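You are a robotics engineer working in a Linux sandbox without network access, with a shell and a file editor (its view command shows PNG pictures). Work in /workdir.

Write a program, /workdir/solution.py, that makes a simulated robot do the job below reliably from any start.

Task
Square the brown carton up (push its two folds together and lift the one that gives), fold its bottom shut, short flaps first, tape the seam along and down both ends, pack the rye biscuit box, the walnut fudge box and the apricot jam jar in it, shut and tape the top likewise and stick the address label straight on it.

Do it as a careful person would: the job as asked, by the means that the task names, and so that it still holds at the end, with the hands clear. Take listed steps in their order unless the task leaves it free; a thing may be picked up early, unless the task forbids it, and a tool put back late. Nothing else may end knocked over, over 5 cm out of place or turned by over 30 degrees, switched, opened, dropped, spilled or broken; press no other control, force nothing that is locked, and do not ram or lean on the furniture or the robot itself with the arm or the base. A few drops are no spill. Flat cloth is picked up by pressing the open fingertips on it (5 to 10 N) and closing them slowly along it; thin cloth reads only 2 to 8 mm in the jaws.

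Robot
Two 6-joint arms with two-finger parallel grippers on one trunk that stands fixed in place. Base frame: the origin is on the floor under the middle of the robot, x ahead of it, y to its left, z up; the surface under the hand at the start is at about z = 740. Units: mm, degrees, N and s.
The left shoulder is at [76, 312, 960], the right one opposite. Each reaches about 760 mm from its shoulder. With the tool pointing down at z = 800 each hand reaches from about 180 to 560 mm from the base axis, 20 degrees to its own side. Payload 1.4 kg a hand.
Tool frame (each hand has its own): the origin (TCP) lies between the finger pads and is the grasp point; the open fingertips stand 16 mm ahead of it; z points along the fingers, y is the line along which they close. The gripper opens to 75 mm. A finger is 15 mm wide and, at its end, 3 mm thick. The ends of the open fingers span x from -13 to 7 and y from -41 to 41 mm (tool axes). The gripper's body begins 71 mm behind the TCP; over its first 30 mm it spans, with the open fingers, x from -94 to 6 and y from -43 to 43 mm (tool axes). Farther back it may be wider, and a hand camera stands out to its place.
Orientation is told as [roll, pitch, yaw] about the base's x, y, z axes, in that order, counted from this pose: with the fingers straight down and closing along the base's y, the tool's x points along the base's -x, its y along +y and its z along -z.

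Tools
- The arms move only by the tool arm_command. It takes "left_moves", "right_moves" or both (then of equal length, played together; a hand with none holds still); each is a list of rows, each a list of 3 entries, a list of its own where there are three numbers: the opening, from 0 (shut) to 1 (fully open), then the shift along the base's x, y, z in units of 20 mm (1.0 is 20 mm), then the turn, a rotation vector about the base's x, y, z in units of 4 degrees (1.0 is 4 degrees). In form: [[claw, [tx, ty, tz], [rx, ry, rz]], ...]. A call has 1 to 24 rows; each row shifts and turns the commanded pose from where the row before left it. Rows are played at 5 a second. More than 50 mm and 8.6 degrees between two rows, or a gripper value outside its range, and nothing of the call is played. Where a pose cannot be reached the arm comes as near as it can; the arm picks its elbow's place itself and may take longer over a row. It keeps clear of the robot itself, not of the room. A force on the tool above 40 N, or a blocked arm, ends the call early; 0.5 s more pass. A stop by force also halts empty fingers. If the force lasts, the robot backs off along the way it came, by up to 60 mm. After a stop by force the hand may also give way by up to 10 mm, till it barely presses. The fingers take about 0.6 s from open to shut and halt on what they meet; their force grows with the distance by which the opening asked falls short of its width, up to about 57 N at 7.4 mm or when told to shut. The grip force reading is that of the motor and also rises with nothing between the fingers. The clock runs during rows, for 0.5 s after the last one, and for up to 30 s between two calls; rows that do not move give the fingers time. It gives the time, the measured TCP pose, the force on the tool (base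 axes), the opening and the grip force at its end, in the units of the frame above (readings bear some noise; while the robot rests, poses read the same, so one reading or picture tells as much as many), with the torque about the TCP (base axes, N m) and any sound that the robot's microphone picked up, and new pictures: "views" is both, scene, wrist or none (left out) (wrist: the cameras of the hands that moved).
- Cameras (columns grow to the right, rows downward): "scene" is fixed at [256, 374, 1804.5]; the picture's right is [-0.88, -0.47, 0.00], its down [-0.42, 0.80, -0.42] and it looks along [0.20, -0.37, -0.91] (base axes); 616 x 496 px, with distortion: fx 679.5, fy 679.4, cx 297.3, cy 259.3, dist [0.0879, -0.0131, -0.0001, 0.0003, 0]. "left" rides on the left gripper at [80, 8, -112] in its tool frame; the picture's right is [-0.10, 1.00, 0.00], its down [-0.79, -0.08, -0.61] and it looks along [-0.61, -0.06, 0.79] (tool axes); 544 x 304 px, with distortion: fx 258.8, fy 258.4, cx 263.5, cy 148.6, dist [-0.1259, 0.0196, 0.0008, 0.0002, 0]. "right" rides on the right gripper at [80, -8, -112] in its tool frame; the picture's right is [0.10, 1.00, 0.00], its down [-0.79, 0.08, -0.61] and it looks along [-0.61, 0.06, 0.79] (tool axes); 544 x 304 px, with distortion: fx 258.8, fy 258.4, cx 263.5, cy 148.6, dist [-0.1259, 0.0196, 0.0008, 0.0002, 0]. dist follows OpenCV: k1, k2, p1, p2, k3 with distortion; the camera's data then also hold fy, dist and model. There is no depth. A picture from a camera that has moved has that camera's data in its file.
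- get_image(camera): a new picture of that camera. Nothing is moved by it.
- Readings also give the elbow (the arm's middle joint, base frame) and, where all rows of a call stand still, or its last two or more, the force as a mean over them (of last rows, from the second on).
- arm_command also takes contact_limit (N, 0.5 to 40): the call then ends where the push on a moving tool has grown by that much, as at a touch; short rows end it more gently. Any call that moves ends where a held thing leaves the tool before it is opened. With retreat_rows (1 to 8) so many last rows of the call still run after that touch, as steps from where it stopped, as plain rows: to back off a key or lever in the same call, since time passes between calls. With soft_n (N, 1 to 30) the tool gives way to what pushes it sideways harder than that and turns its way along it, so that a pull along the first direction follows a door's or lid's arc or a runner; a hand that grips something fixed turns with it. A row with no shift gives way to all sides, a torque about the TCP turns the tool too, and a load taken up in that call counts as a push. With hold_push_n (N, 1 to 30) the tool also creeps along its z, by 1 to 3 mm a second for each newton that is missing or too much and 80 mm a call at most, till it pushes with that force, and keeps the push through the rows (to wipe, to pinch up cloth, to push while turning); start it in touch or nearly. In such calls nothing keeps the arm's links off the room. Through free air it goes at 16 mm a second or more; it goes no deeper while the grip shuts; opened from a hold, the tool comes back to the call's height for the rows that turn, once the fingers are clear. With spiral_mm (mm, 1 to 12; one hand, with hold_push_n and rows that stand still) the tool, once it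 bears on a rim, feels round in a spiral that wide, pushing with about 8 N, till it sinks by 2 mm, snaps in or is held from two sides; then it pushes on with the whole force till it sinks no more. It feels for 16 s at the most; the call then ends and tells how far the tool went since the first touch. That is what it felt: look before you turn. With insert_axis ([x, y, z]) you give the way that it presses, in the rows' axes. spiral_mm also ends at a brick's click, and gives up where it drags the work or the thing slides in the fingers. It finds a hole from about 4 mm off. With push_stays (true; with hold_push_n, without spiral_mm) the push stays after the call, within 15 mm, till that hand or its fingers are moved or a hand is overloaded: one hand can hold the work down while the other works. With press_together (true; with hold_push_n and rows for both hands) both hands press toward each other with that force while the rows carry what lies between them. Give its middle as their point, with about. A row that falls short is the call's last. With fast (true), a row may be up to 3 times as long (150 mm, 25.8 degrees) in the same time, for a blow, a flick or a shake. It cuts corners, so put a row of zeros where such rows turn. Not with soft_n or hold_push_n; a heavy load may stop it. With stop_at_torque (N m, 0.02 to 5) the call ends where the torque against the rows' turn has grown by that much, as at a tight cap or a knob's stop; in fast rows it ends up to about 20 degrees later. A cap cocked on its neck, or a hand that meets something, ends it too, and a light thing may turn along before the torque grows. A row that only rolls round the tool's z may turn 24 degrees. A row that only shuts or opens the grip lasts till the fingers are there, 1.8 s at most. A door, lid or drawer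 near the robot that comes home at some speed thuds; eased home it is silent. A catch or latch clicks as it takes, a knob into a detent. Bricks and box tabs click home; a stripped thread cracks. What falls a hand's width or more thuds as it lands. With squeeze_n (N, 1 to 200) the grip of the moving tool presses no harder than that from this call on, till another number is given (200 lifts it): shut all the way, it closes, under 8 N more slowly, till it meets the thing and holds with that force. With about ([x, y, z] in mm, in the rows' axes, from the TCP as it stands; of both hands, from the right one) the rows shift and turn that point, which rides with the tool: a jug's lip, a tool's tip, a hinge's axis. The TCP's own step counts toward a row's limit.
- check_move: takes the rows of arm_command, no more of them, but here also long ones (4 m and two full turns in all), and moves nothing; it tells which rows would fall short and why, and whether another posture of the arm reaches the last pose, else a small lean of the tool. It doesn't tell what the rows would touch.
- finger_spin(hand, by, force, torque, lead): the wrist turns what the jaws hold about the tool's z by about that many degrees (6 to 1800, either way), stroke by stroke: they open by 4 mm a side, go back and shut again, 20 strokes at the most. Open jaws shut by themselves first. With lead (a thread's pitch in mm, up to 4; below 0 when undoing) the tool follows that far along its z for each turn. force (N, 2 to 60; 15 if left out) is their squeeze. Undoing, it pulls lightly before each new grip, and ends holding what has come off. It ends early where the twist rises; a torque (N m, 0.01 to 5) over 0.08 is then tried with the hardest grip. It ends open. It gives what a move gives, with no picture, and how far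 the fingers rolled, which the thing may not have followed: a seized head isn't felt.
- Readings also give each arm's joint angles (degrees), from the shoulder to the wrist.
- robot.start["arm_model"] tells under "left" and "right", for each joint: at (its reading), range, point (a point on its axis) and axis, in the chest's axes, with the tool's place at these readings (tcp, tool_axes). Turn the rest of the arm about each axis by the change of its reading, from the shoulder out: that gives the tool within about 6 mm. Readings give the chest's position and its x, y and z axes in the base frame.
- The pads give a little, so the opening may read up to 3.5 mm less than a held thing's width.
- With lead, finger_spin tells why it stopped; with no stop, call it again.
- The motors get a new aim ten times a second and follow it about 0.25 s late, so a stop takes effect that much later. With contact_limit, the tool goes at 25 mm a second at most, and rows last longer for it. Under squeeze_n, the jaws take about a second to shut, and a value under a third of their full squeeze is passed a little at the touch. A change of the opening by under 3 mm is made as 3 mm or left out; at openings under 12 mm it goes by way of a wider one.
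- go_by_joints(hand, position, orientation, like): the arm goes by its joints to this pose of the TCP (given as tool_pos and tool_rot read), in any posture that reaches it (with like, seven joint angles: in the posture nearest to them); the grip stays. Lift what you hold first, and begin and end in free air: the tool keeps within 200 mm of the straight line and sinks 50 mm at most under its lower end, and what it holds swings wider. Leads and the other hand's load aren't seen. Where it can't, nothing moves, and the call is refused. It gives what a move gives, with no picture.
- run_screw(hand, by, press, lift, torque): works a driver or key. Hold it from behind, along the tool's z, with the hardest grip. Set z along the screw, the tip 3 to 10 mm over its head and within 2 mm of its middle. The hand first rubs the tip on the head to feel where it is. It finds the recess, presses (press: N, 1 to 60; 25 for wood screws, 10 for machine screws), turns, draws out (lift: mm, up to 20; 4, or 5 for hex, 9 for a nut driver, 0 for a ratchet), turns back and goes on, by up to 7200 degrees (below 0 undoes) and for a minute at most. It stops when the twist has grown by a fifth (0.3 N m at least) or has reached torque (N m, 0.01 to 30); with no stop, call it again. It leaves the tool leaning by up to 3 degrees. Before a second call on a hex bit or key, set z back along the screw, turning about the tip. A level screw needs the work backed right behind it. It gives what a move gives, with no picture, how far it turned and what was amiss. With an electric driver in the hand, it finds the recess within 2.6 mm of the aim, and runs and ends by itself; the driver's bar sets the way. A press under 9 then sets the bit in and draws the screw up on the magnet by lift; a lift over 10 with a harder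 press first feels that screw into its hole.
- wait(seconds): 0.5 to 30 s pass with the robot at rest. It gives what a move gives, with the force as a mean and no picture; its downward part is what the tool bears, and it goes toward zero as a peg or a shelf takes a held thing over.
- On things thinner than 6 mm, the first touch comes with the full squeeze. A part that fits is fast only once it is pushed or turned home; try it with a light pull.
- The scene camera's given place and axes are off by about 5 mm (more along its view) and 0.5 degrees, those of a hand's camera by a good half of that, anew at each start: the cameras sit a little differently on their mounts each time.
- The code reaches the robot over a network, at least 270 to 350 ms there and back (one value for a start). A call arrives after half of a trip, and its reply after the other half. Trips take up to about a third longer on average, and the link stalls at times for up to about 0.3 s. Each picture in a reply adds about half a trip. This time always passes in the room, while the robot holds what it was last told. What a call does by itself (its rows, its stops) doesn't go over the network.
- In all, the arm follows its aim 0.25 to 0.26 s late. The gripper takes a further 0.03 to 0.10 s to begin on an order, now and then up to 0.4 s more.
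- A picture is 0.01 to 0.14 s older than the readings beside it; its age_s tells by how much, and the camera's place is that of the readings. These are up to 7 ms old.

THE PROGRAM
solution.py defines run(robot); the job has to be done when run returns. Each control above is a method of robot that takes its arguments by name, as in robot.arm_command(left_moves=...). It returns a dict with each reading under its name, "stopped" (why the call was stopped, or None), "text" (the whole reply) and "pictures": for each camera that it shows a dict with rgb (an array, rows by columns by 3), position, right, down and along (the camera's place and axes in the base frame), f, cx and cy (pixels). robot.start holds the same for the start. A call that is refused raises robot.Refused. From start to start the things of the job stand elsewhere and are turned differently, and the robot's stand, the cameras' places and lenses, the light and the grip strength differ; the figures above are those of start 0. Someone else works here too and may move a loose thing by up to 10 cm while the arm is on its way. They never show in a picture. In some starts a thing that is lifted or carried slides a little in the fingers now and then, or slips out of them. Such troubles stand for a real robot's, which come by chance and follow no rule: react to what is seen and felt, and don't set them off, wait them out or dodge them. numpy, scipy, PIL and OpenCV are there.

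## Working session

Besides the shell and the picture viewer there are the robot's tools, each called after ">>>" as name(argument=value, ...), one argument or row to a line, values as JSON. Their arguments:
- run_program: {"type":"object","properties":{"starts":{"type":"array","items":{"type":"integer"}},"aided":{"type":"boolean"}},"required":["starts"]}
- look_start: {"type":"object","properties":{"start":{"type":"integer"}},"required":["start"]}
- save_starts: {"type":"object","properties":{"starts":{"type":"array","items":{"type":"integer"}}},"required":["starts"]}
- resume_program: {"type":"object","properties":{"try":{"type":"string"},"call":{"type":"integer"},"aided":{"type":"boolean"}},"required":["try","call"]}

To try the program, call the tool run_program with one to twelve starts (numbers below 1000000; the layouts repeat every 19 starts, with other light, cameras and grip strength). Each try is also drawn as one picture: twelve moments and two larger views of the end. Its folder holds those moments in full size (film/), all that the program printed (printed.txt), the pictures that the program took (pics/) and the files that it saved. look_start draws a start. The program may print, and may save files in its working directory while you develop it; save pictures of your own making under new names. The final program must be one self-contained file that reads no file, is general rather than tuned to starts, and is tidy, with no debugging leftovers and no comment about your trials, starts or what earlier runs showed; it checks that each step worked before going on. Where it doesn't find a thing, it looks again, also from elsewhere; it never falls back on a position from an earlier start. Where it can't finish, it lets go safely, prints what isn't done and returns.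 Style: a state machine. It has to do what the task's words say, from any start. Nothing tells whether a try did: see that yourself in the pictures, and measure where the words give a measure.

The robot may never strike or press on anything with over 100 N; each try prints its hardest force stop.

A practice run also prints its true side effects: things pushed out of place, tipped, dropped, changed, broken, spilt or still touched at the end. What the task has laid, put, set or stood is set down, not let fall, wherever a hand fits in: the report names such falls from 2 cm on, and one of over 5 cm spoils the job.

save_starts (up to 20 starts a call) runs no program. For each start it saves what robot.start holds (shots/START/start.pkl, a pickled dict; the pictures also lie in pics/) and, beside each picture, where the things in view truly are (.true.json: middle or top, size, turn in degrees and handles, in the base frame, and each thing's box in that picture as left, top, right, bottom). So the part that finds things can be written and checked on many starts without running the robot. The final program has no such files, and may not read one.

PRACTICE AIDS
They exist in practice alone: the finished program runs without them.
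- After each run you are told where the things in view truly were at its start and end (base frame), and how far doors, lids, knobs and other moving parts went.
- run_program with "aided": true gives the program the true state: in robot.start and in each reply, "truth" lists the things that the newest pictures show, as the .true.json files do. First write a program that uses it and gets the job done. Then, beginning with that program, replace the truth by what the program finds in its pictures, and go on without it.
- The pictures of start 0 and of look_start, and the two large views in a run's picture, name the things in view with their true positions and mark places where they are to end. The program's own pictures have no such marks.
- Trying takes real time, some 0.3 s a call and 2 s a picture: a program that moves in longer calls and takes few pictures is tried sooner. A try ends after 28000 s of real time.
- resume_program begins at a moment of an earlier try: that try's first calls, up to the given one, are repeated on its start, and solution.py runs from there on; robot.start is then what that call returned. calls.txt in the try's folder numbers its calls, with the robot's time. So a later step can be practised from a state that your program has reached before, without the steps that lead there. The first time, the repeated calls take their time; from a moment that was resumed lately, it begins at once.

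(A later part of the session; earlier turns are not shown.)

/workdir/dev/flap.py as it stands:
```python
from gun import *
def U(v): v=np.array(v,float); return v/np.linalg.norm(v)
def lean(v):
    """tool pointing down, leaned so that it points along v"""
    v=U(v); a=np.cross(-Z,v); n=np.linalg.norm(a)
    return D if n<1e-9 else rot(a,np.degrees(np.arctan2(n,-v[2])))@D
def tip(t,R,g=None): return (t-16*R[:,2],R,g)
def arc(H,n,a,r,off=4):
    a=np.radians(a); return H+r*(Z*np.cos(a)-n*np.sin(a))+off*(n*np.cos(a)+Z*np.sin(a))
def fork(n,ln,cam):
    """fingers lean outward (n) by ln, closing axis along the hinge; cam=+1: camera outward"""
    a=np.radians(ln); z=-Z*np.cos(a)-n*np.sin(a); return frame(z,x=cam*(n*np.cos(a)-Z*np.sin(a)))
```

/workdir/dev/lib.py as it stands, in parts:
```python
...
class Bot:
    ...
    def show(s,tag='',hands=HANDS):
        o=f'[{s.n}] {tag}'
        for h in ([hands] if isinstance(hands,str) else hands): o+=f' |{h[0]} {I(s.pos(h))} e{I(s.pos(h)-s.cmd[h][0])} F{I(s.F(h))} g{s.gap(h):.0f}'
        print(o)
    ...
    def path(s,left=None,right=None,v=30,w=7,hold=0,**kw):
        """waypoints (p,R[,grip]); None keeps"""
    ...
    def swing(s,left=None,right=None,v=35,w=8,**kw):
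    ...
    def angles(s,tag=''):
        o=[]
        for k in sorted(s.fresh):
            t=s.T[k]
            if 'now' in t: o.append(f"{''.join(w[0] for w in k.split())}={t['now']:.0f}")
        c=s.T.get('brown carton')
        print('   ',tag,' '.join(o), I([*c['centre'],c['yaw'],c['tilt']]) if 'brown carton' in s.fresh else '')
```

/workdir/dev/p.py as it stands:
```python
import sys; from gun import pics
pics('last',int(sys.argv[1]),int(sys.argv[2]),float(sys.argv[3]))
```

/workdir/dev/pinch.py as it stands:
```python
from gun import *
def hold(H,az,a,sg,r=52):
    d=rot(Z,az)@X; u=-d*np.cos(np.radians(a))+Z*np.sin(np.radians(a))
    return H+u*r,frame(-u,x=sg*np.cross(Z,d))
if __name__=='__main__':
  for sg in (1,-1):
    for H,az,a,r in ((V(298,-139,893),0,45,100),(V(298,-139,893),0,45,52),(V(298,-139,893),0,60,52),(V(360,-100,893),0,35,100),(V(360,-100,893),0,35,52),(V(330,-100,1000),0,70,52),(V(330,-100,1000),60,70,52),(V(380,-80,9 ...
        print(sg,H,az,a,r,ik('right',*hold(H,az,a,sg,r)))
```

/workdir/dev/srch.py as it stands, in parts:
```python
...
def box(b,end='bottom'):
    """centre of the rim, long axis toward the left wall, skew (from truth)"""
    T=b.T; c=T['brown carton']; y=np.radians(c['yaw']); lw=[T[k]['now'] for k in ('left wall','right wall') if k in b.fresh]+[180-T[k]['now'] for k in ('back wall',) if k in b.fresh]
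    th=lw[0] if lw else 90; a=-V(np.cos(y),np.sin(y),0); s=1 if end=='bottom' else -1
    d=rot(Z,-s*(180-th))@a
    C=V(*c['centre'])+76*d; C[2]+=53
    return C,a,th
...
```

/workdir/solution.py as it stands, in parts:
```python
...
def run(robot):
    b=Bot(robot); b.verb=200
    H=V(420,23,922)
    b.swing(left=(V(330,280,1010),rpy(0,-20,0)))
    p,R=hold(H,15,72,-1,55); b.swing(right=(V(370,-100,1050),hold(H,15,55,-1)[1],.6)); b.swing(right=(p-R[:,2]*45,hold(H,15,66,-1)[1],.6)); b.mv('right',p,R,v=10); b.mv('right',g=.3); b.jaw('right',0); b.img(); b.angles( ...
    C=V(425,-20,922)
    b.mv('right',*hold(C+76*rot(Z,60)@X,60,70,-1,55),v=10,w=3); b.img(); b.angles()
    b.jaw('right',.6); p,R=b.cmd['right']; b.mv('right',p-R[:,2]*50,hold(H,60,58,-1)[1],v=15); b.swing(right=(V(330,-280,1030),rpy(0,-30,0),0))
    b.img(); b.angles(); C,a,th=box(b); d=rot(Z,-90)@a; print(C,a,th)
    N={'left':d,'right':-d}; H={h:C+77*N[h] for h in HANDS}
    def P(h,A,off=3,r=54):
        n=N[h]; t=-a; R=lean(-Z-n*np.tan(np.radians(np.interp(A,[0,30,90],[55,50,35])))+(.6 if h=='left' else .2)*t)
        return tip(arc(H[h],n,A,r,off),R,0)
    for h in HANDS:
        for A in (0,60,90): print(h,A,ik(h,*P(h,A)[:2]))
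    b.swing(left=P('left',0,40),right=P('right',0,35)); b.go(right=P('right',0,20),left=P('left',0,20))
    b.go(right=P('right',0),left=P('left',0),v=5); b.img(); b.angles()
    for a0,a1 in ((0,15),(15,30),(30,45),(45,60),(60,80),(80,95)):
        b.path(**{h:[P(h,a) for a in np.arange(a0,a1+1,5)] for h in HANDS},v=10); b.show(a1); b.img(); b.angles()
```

>>> resume_program(
  try="044_start7",
  call=98,
  aided=true,
)

```text
start 7: the program ran to its end; ended at 188 s after 13 calls; force stops 0; side effects: none; picture: runs/045_start7/film.png
truly, at the start (base frame, mm): brown carton middle [359.0, 25.0, 742.0], turned -90.0 degrees; rye biscuit box middle [400.0, 240.0, 760.0], turned -90.0 degrees; brown carton inside top [312.0, 25.0, 818.0], turned -90.0 degrees; walnut fudge box middle [305.0, 212.0, 758.0], turned -80.0 degrees; apricot jam jar middle [495.0, 230.0, 765.0], turned -90.0 degrees; address label middle [485.0, -320.0, 815.0], turned -90.0 degrees; brown carton back wall middle [359.0, -125.0, 751.0], turned to 178.0 degrees (shut 90.0, open 0.0); brown carton back bottom flap middle [268.0, -125.0, 751.0], turned to 0.0 degrees (shut 90.0, open 0.0); brown carton back top flap middle [451.0, -125.0, 751.0], turned to 0.0 degrees (shut 90.0, open 0.0); brown carton front bottom flap middle [268.0, 25.0, 742.0], turned to 0.0 degrees (shut 90.0, open 0.0); brown carton left wall middle [359.0, 50.0, 748.0], turned to 2.0 degrees (shut 90.0, open 0.0); brown carton left bottom flap middle [272.0, 50.0, 748.0], turned to 0.0 degrees (shut 90.0, open 0.0); brown carton left top flap middle [447.0, 50.0, 748.0], turned to 0.0 degrees (shut 90.0, open 0.0); brown carton front top flap middle [451.0, 25.0, 742.0], turned to 0.0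 degrees (shut 90.0, open 0.0); label feeder middle [515.0, -320.0, 777.0], turned -90.0 degrees; red tape gun middle [386.0, -455.0, 769.0], turned 0.0 degrees
truly, at the end (base frame, mm): brown carton middle [331.0, -10.0, 869.0], turned -63.0 degrees; rye biscuit box middle [400.0, 240.0, 760.0], turned -90.0 degrees; brown carton inside top [399.0, 25.0, 916.0], turned -63.0 degrees; walnut fudge box middle [304.0, 214.0, 758.0], turned -80.0 degrees; apricot jam jar middle [495.0, 230.0, 765.0], turned -90.0 degrees; address label middle [485.0, -320.0, 815.0], turned -90.0 degrees; brown carton left bottom flap middle [369.0, 79.0, 932.0], turned to 68.0 degrees (shut 90.0, open 0.0); brown carton left wall middle [355.0, 111.0, 869.0], turned to 86.2 degrees (shut 90.0, open 0.0); brown carton back bottom flap middle [474.0, 53.0, 960.0], turned to -4.2 degrees (shut 90.0, open 0.0); brown carton front bottom flap middle [327.0, -12.0, 960.0], turned to -6.7 degrees (shut 90.0, open 0.0); brown carton right bottom flap middle [434.0, -36.0, 930.0], turned to 72.0 degrees (shut 90.0, open 0.0); brown carton left top flap middle [355.0, 111.0, 781.0], turned to 1.4 degrees (shut 90.0, open 0.0); brown carton right wall middle [448.0, -70.0, 869.0], turned to 86.2 degrees (shut 90.0, open 0.0); brown carton back wall middle [472.0, 52.0, 869.0], turned to 93.8 degrees (shut 90.0, open 0.0); label feeder middle [515.0, -320.0, 777.0], turned -90.0 degrees; red tape gun middle [386.0, -455.0, 769.0], turned 0.0 degrees
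truly, parts that move: brown carton back wall turns from 90 (shut) to 0 (open) degrees: 178 at the start, 91.6 to 178 on the way, 93.8 at the end; brown carton back bottom flap turns from 90 (shut) to 0 (open) degrees: 0 at the start, -21.1 to 1.4 on the way, -4.2 at the end; brown carton back top flap turns from 90 (shut) to 0 (open) degrees: 0 at the start, 0 to 16.2 on the way, 5.3 at the end; brown carton front bottom flap turns from 90 (shut) to 0 (open) degrees: 0 at the start, -19.7 to 0.2 on the way, -6.7 at the end; brown carton left wall turns from 90 (shut) to 0 (open) degrees: 2 at the start, 2 to 88.4 on the way, 86.2 at the end; brown carton left bottom flap turns from 90 (shut) to 0 (open) degrees: 0 at the start, 0 to 118.2 on the way, 68 at the end; brown carton left top flap turns from 90 (shut) to 0 (open) degrees: 0 at the start, 0 to 1.4 on the way, 1.4 at the end; brown carton front top flap turns from 90 (shut) to 0 (open) degrees: 0 at the start, -2.9 to 0.8 on the way, -1.4 at the end
     bbf=-4 btf=5 bw=94 fbf=-7 lbf=68 ltf=1 lw=86 rbf=72 rtf=-1 rw=86 (269,-8,869,-75,90)
     bbf=-4 btf=5 bw=94 fbf=-7 lbf=68 ltf=1 lw=86 rbf=72 rtf=-1 rw=86 (309,-9,874,-69,92)
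     bbf=-4 bw=94 fbf=-7 lbf=68 ltf=1 lw=86 rbf=72 rw=86 (331,-10,869,-63,90)
[400.9  19.9 922. ] [-0.5  0.9 -0. ] 86.2
left 0 None
left 60 None
left 90 [19.5 52.5 51.1 79.1 47.4 18.4]
right 0 [ 55.9  -9.8 126.8  14.  119.5  42.2]
right 60 [ 50.3   8.6 106.2  27.8 113.5  42.3]
right 90 [ 48.9  17.1  98.2  34.8 111.2  43.2]
swing LIMIT left None
```

```bash
cd /workdir; python3 dev/p.py 9 3 0.7
```

```text
(no output)
```

View /workdir/v/a.png

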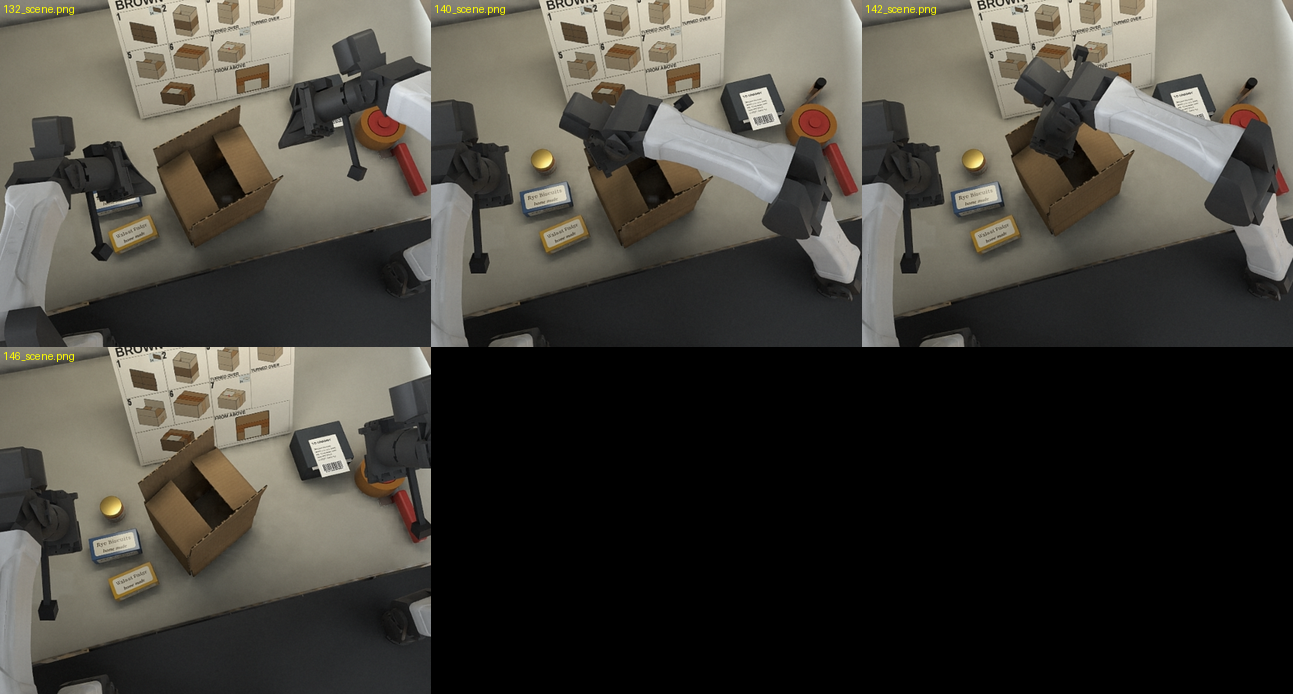

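```bash
cd /workdir; python3 - <<'E'
s=open('solution.py').read()
a=s.index("    p,R=hold(H,15,72"); e=s.index("    C=V(425")
s=s[:a]+"""    d=rot(Z,15)@X; R=hold(H,15,72,-1)[1]; p=H+Z*55+d*2
    b.swing(right=(V(370,-100,1050),hold(H,15,55,-1)[1],.8)); b.swing(right=(p+Z*45-d*8,hold(H,15,64,-1)[1],.8)); b.mv('right',p,R,v=10); b.mv('right',g=.3); b.jaw('right',0); b.img(); b.angles(); b.show()
"""+s[e:]
s=s.replace("b.mv('right',*hold(C+76*rot(Z,60)@X,60,70,-1,55),v=10,w=3)","b.mv('right',C+70*rot(Z,60)@X+Z*53,hold(H,60,74,-1)[1],v=10,w=3)")
open('solution.py','w').write(s)
E
```

```text
(no output)
```

>>> resume_program(
  try="044_start7",
  call=98,
  aided=true,
)

```text
start 7: the program ran to its end; ended at 208 s after 29 calls; force stops 1, the hardest at 42 N; side effects: parcel back is still touched; parcel back bottom is still touched; parcel front bottom is still touched; picture: runs/046_start7/film.png
truly, at the start (base frame, mm): brown carton middle [359.0, 25.0, 742.0], turned -90.0 degrees; rye biscuit box middle [400.0, 240.0, 760.0], turned -90.0 degrees; brown carton inside top [312.0, 25.0, 818.0], turned -90.0 degrees; walnut fudge box middle [305.0, 212.0, 758.0], turned -80.0 degrees; apricot jam jar middle [495.0, 230.0, 765.0], turned -90.0 degrees; address label middle [485.0, -320.0, 815.0], turned -90.0 degrees; brown carton back wall middle [359.0, -125.0, 751.0], turned to 178.0 degrees (shut 90.0, open 0.0); brown carton back bottom flap middle [268.0, -125.0, 751.0], turned to 0.0 degrees (shut 90.0, open 0.0); brown carton back top flap middle [451.0, -125.0, 751.0], turned to 0.0 degrees (shut 90.0, open 0.0); brown carton front bottom flap middle [268.0, 25.0, 742.0], turned to 0.0 degrees (shut 90.0, open 0.0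); brown carton left wall middle [359.0, 50.0, 748.0], turned to 2.0 degrees (shut 90.0, open 0.0); brown carton left bottom flap middle [272.0, 50.0, 748.0], turned to 0.0 degrees (shut 90.0, open 0.0); brown carton left top flap middle [447.0, 50.0, 748.0], turned to 0.0 degrees (shut 90.0, open 0.0); brown carton front top flap middle [451.0, 25.0, 742.0], turned to 0.0 degrees (shut 90.0, open 0.0); label feeder middle [515.0, -320.0, 777.0], turned -90.0 degrees; red tape gun middle [386.0, -455.0, 769.0], turned 0.0 degrees
truly, at the end (base frame, mm): brown carton middle [387.0, -87.0, 869.0], turned -29.0 degrees; rye biscuit box middle [400.0, 240.0, 760.0], turned -90.0 degrees; brown carton inside top [424.0, -20.0, 916.0], turned -29.0 degrees; walnut fudge box middle [304.0, 214.0, 758.0], turned -80.0 degrees; apricot jam jar middle [495.0, 230.0, 765.0], turned -90.0 degrees; address label middle [485.0, -320.0, 815.0], turned -90.0 degrees; brown carton back bottom flap middle [460.0, 46.0, 960.0], turned to 3.2 degrees (shut 90.0, open 0.0); brown carton front bottom flap middle [390.0, -83.0, 960.0], turned to 8.0 degrees (shut 90.0, open 0.0); brown carton back wall middle [461.0, 48.0, 869.0], turned to 89.9 degrees (shut 90.0, open 0.0); brown carton right bottom flap middle [481.0, -52.0, 930.0], turned to 72.1 degrees (shut 90.0, open 0.0); brown carton left bottom flap middle [366.0, 12.0, 932.0], turned to 68.9 degrees (shut 90.0, open 0.0); brown carton right wall middle [513.0, -69.0, 869.0], turned to 90.1 degrees (shut 90.0, open 0.0); brown carton left wall middle [335.0, 29.0, 869.0], turned to 90.1 degrees (shut 90.0, open 0.0); brown carton front top flap middle [386.0, -89.0, 778.0], turned to -1.9 degrees (shut 90.0, open 0.0); brown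 carton back top flap middle [459.0, 44.0, 778.0], turned to 5.9 degrees (shut 90.0, open 0.0); brown carton right top flap middle [514.0, -70.0, 781.0], turned to -1.2 degrees (shut 90.0, open 0.0)
truly, parts that move: brown carton back wall turns from 90 (shut) to 0 (open) degrees: 178 at the start, 89.8 to 178 on the way, 89.9 at the end; brown carton back bottom flap turns from 90 (shut) to 0 (open) degrees: 0 at the start, -3.7 to 8.5 on the way, 3.2 at the end; brown carton back top flap turns from 90 (shut) to 0 (open) degrees: 0 at the start, 0 to 11 on the way, 5.9 at the end; brown carton front bottom flap turns from 90 (shut) to 0 (open) degrees: 0 at the start, -6.7 to 8.3 on the way, 8 at the end; brown carton left wall turns from 90 (shut) to 0 (open) degrees: 2 at the start, 2 to 90.2 on the way, 90.1 at the end; brown carton left bottom flap turns from 90 (shut) to 0 (open) degrees: 0 at the start, 0 to 69 on the way, 68.9 at the end; brown carton left top flap turns from 90 (shut) to 0 (open) degrees: 0 at the start, 0 to 1.4 on the way, 1.3 at the end; brown carton front top flap turns from 90 (shut) to 0 (open) degrees: 0 at the start, -7.4 to 0.8 on the way, -1.9 at the end
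     bbf=8 btf=5 bw=90 fbf=-7 lbf=68 ltf=1 lw=90 rbf=73 rtf=-1 rw=90 (276,-18,869,-74,88)
[7]  |l (328,279,1012) e(-2,-1,2) F(0,1,0) g0 |r (413,22,981) e(-9,-2,4) F(0,3,11) g5
     bbf=8 bw=90 fbf=-7 ftf=-5 lbf=69 ltf=1 lw=90 rbf=73 rtf=-1 rw=90 (372,-94,869,-32,90)
     bbf=2 bw=90 fbf=-7 ftf=-3 lbf=68 lw=90 rbf=72 rw=90 (371,-97,869,-32,90)
[411.8 -32.9 922. ] [-0.8  0.5 -0. ] 89.5
left 0 [14.2 47.5 55.3 69.5 33.2 18.4]
left 60 [22.7 33.2 79.2 43.7 47.5 32.1]
left 90 [26.  30.3 86.9 35.2 56.1 34.5]
right 0 [ 16.8 -13.1 132.2  10.6  63.2  29.5]
right 60 [ 26.9   1.6 116.6  20.2  77.3  31.7]
right 90 [ 29.8   8.6 111.1  24.9  82.8  32.1]
     bbf=2 btf=6 bw=92 fbf=-6 ftf=-3 lbf=68 ltf=1 lw=88 rbf=72 rw=88 (367,-91,871,-33,91)
[18] 15 |l (453,40,982) e(4,4,-2) F(7,3,1) g0 |r (364,-102,980) e(-4,-3,-5) F(-4,-5,-1) g0
     bbf=8 btf=5 bw=90 fbf=6 ftf=-2 lbf=68 ltf=1 lw=90 rbf=72 rw=90 (375,-96,869,-31,90)
[20] 30 |l (454,35,974) e(14,11,-6) F(9,11,3) g0 |r (364,-101,965) e(-12,-14,-16) F(-8,-9,1) g0
     bbf=8 btf=5 bw=90 fbf=6 ftf=-2 lbf=68 ltf=1 lw=90 rbf=72 rw=90 (375,-97,869,-31,90)
[22] 45 |l (459,31,963) e(25,17,-10) F(12,15,5) g0 |r (364,-99,953) e(-18,-23,-20) F(-11,-14,5) g0
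     bbf=8 btf=5 bw=90 fbf=6 ftf=-2 lbf=68 ltf=1 lw=90 rbf=72 rw=90 (375,-97,869,-31,90)
[24] 60 |l (459,25,957) e(30,20,-6) F(11,18,8) g0 |r (362,-101,940) e(-26,-34,-24) F(-11,-17,6) g0
     bbf=8 btf=3 bw=90 fbf=6 ftf=1 lbf=68 ltf=1 lw=90 rbf=72 rw=90 (373,-100,869,-31,90)
[26] 80 |l (469,30,940) e(45,31,-6) F(9,24,12) g0 |r (369,-91,934) e(-23,-31,-12) F(-15,-21,17) g0
     bbf=2 btf=11 bw=90 fbf=8 ftf=-7 lbf=69 lw=90 rbf=72 rtf=-1 rw=90 (380,-90,868,-31,90)
  [28] note ['stopped in row 4 (left hand): the force on the tool passed its limit at 42 N (the readings are from after the stop); the commanded pose is now the measured one']
[28] STOP stopped in row 4 (left hand): the force on the tool passed its limit at 42 N (the readings are from after the stop); the commanded pose is now the mea |l (480,39,938) e(0,0,0) F(-2,5,4) g0 |r (372,-95,930) e(0,0,0) F(-3,-4,4) g0
```

```bash
cd /workdir; python3 dev/p.py 9 3 0.7
```

```text
(no output)
```

View /workdir/v/a.png

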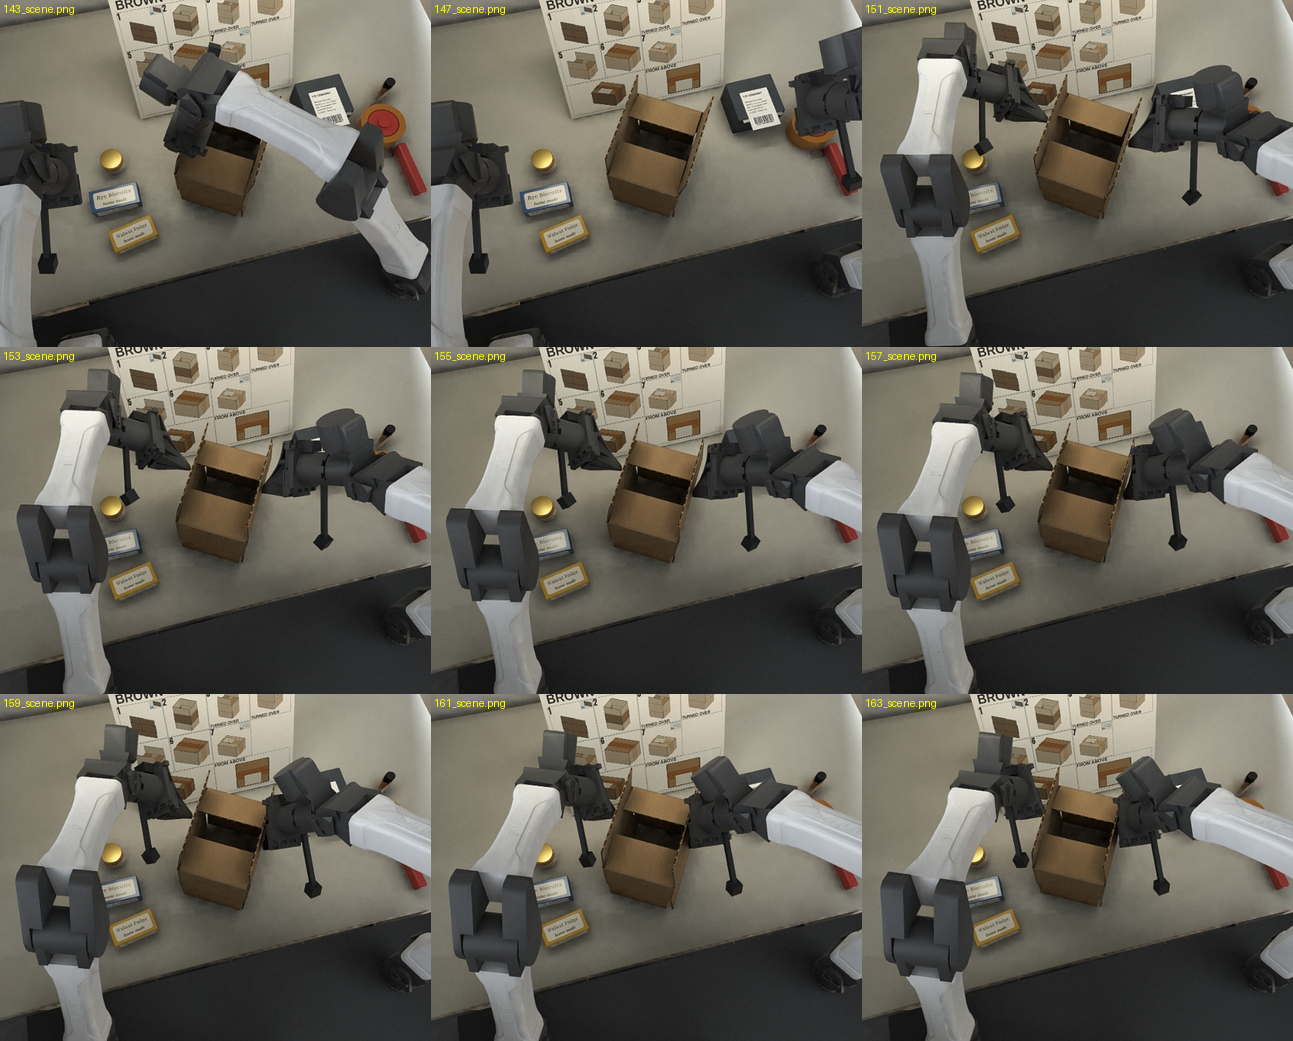

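```bash
cd /workdir; sed -n 108,113p runs/046_start7/calls.txt; cat > solution.py <<'E'
import sys; sys.path.insert(0,'/workdir/dev')
from srch import *
def run(robot):
    b=Bot(robot); b.verb=200
    b.img(); b.angles(); C,a,th=box(b); d=rot(Z,-90)@a; print(C,a,th)
    N={'left':d,'right':-d}; H={h:C+77*N[h] for h in HANDS}
    def P(h,A,off=3,r=56):
        n=N[h]; t=-a; R=lean(-Z-n*np.tan(np.radians(np.interp(A,[0,30,90],[55 if h=='left' else 62,50,30])))+(.6 if h=='left' else .2)*t)
        return tip(arc(H[h],n,A,r,off),R,0)
    RB=rot(d,6)@fork(d,20,1); B=lambda z:tip(C+d*30+Z*z,RB,1)
    if RB[:,2]@a>0: RB=rot(d,-6)@fork(d,20,1)
    print(ik('left',*B(0)[:2]),ik('left',*B(60)[:2]))
    up=tip(C+d*30+Z*95+a*40,rot(d,25 if (rot(d,25)@-Z)@a<0 else -25)@fork(d,20,1),1)
    b.swing(left=up,right=P('right',0,35)); b.mv('left',*B(35),v=15); b.img('left'); b.mv('left',*B(-8),v=8); b.show(); b.img(); b.angles()
    b.go(right=P('right',0),v=8)
    for a0,a1 in ((0,15),(15,30),(30,50)):
        b.path(right=[P('right',a) for a in np.arange(a0,a1+1,5)],v=10); b.show(a1); b.img(); b.angles()
    b.path(left=[B(35),up]); b.swing(left=P('left',0,45)); b.img(); b.angles()
    for a0,a1 in ((50,70),(70,90),(90,100)):
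        b.path(right=[P('right',a) for a in np.arange(a0,a1+1,5)],v=10); b.show(a1); b.img(); b.angles()
    b.go(left=P('left',0),v=8)
    for a0,a1 in ((0,30),(30,60),(60,90),(90,100)):
        b.path(left=[P('left',a) for a in np.arange(a0,a1+1,5)],v=10); b.show(a1); b.img(); b.angles()
    b.path(**{h:[P(h,a) for a in (80,60,40,20)] for h in HANDS}); b.img(); b.angles()
E
```

```text
108 180.8 s arm_command
109 182.5 s arm_command
110 187.2 s arm_command
111 187.6 s get_image
112 190.6 s arm_command
113 191.7 s arm_command
```

>>> resume_program(
  try="046_start7",
  call=111,
  aided=true,
)

```text
start 7: the program ran to its end; ended at 233 s after 31 calls; force stops 1, the hardest at 42 N; side effects: parcel back bottom is still touched; parcel front bottom is still touched; picture: runs/047_start7/film.png
truly, at the start (base frame, mm): brown carton middle [359.0, 25.0, 742.0], turned -90.0 degrees; rye biscuit box middle [400.0, 240.0, 760.0], turned -90.0 degrees; brown carton inside top [312.0, 25.0, 818.0], turned -90.0 degrees; walnut fudge box middle [305.0, 212.0, 758.0], turned -80.0 degrees; apricot jam jar middle [495.0, 230.0, 765.0], turned -90.0 degrees; address label middle [485.0, -320.0, 815.0], turned -90.0 degrees; brown carton back wall middle [359.0, -125.0, 751.0], turned to 178.0 degrees (shut 90.0, open 0.0); brown carton back bottom flap middle [268.0, -125.0, 751.0], turned to 0.0 degrees (shut 90.0, open 0.0); brown carton back top flap middle [451.0, -125.0, 751.0], turned to 0.0 degrees (shut 90.0, open 0.0); brown carton front bottom flap middle [268.0, 25.0, 742.0], turned to 0.0 degrees (shut 90.0, open 0.0); brown carton left wall middle [359.0, 50.0, 748.0], turned to 2.0 degrees (shut 90.0, open 0.0); brown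 carton left bottom flap middle [272.0, 50.0, 748.0], turned to 0.0 degrees (shut 90.0, open 0.0); brown carton left top flap middle [447.0, 50.0, 748.0], turned to 0.0 degrees (shut 90.0, open 0.0); brown carton front top flap middle [451.0, 25.0, 742.0], turned to 0.0 degrees (shut 90.0, open 0.0); label feeder middle [515.0, -320.0, 777.0], turned -90.0 degrees; red tape gun middle [386.0, -455.0, 769.0], turned 0.0 degrees
truly, at the end (base frame, mm): brown carton middle [413.0, -75.0, 869.0], turned -19.0 degrees; rye biscuit box middle [400.0, 240.0, 760.0], turned -90.0 degrees; brown carton inside top [438.0, -2.0, 914.0], turned -19.0 degrees; walnut fudge box middle [304.0, 214.0, 758.0], turned -80.0 degrees; apricot jam jar middle [495.0, 230.0, 765.0], turned -90.0 degrees; address label middle [485.0, -320.0, 815.0], turned -90.0 degrees; brown carton front bottom flap middle [415.0, -70.0, 960.0], turned to 6.4 degrees (shut 90.0, open 0.0); brown carton back bottom flap middle [463.0, 66.0, 957.0], turned to 8.0 degrees (shut 90.0, open 0.0); brown carton right bottom flap middle [501.0, -23.0, 928.0], turned to 72.4 degrees (shut 90.0, open 0.0); brown carton left bottom flap middle [376.0, 20.0, 931.0], turned to 68.4 degrees (shut 90.0, open 0.0); brown carton back wall middle [464.0, 69.0, 866.0], turned to 90.4 degrees (shut 90.0, open 0.0); brown carton left wall middle [342.0, 31.0, 867.0], turned to 89.6 degrees (shut 90.0, open 0.0); brown carton front top flap middle [412.0, -79.0, 778.0], turned to -1.9 degrees (shut 90.0, open 0.0); brown carton left top flap middle [342.0, 28.0, 780.0], turned to 1.3 degrees (shut 90.0, open 0.0); brown carton back top flap middle [460.0, 57.0, 776.0], turned to 16.9 degrees (shut 90.0, open 0.0); brown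 carton right top flap middle [535.0, -39.0, 780.0], turned to -1.2 degrees (shut 90.0, open 0.0)
truly, parts that move: brown carton back wall turns from 90 (shut) to 0 (open) degrees: 178 at the start, 90.3 to 178 on the way, 90.4 at the end; brown carton back bottom flap turns from 90 (shut) to 0 (open) degrees: 0 at the start, -3.7 to 9 on the way, 8 at the end; brown carton back top flap turns from 90 (shut) to 0 (open) degrees: 0 at the start, 0 to 18.3 on the way, 16.9 at the end; brown carton front bottom flap turns from 90 (shut) to 0 (open) degrees: 0 at the start, -6.7 to 6.6 on the way, 6.4 at the end; brown carton left wall turns from 90 (shut) to 0 (open) degrees: 2 at the start, 2 to 89.6 on the way, 89.6 at the end; brown carton left bottom flap turns from 90 (shut) to 0 (open) degrees: 0 at the start, 0 to 106.6 on the way, 68.4 at the end; brown carton left top flap turns from 90 (shut) to 0 (open) degrees: 0 at the start, 0 to 1.4 on the way, 1.3 at the end; brown carton front top flap turns from 90 (shut) to 0 (open) degrees: 0 at the start, -2.7 to 0 on the way, -1.9 at the end
bw=90 fbf=-7 ftf=-3 lbf=68 lw=90 rbf=72 rw=90 (371,-97,869,-32,90)
[411.8 -32.9 922. ] [-0.8  0.5 -0. ] 89.5
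[ 37.6  41.8  56.5  73.7  70.7 -84.1] [ 37.6  48.8  29.9  93.3  70.7 -84.1]
[5]  |l (429,0,930) e(0,2,2) F(2,-1,4) g75 |r (341,-141,985) e(-3,-2,-1) F(0,-1,1) g0
     bbf=0 btf=6 bw=92 fbf=-7 lbf=102 ltf=1 lw=88 rbf=95 rtf=-1 rw=88 (370,-97,869,-32,90)
[8] 15 |l (431,2,930) e(2,3,1) F(2,0,4) g75 |r (364,-101,983) e(-5,-2,-3) F(-3,-4,-1) g0
     bbf=0 btf=6 bw=93 fbf=-2 lbf=104 ltf=1 lw=87 rbf=97 rtf=-1 rw=87 (372,-90,876,-32,93)
[10] 30 |l (432,3,930) e(3,5,1) F(2,0,3) g75 |r (372,-90,979) e(-4,-4,-3) F(-4,-3,-1) g0
     bbf=0 btf=6 bw=93 fbf=-2 lbf=105 ltf=1 lw=87 rbf=99 rtf=-1 rw=87 (377,-84,883,-32,96)
[12] 50 |l (434,4,930) e(4,5,1) F(2,0,3) g75 |r (380,-77,968) e(-5,-5,-4) F(-4,-3,-1) g0
     bbf=0 btf=9 bw=93 fbf=-3 ftf=-3 lbf=107 lw=87 rbf=101 rtf=-1 rw=87 (383,-74,889,-32,99)
     bbf=0 btf=7 bw=93 fbf=-4 ftf=-3 lbf=68 ltf=1 lw=87 rbf=77 rw=87 (410,-44,908,-25,109)
[17] 70 |l (486,84,985) e(7,0,-2) F(4,0,2) g0 |r (390,-62,958) e(-1,-1,1) F(-2,-2,-1) g0
     bbf=0 bw=93 fbf=-4 ftf=-3 lbf=68 ltf=1 lw=87 rbf=77 rtf=-1 rw=87 (410,-44,909,-25,109)
[19] 90 |l (486,84,985) e(7,0,-2) F(3,0,1) g0 |r (394,-56,941) e(-1,-1,2) F(-2,0,0) g0
     bbf=0 bw=93 fbf=-4 ftf=-3 lbf=68 ltf=1 lw=87 rbf=77 rtf=-1 rw=87 (410,-44,909,-25,109)
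[21] 100 |l (486,84,985) e(7,0,-2) F(3,0,1) g0 |r (392,-57,930) e(-2,-1,1) F(0,0,2) g0
     bbf=0 bw=93 fbf=-4 ftf=-3 lbf=68 ltf=1 lw=87 rbf=77 rtf=-1 rw=87 (410,-44,909,-25,109)
[24] 30 |l (445,24,985) e(4,0,3) F(6,0,5) g0 |r (391,-61,927) e(-3,-5,-2) F(0,-1,1) g0
     bbf=3 bw=92 fbf=-4 ftf=-3 lbf=68 ltf=1 lw=88 rbf=72 rtf=-1 rw=88 (406,-61,897,-24,103)
[26] 60 |l (437,3,977) e(10,-1,13) F(6,5,16) g0 |r (389,-66,925) e(-5,-10,-4) F(1,-2,-1) g0
     bbf=8 bw=90 fbf=2 ftf=-3 lbf=68 ltf=1 lw=90 rbf=72 rtf=-1 rw=90 (414,-71,883,-19,96)
[28] 90 |l (440,-6,961) e(19,-1,24) F(3,11,25) g0 |r (385,-70,922) e(-9,-14,-7) F(-3,-7,0) g0
     bbf=8 btf=18 bw=90 fbf=7 ftf=-3 lbf=68 ltf=1 lw=90 rbf=72 rw=90 (413,-74,869,-19,91)
  [30] note ['stopped in row 3 (left hand): the force on the tool passed its limit at 42 N (the readings are from after the stop); the commanded pose is now the measured one']
[30] STOP stopped in row 3 (left hand): the force on the tool passed its limit at 42 N (the readings are from after the stop); the commanded pose is now the mea |l (443,-8,972) e(0,0,0) F(-2,5,15) g0 |r (384,-75,921) e(-10,-19,-8) F(-2,-2,1) g0
```

```bash
cd /workdir; python3 dev/p.py 12 4 0.6
```

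```text
(no output)
```

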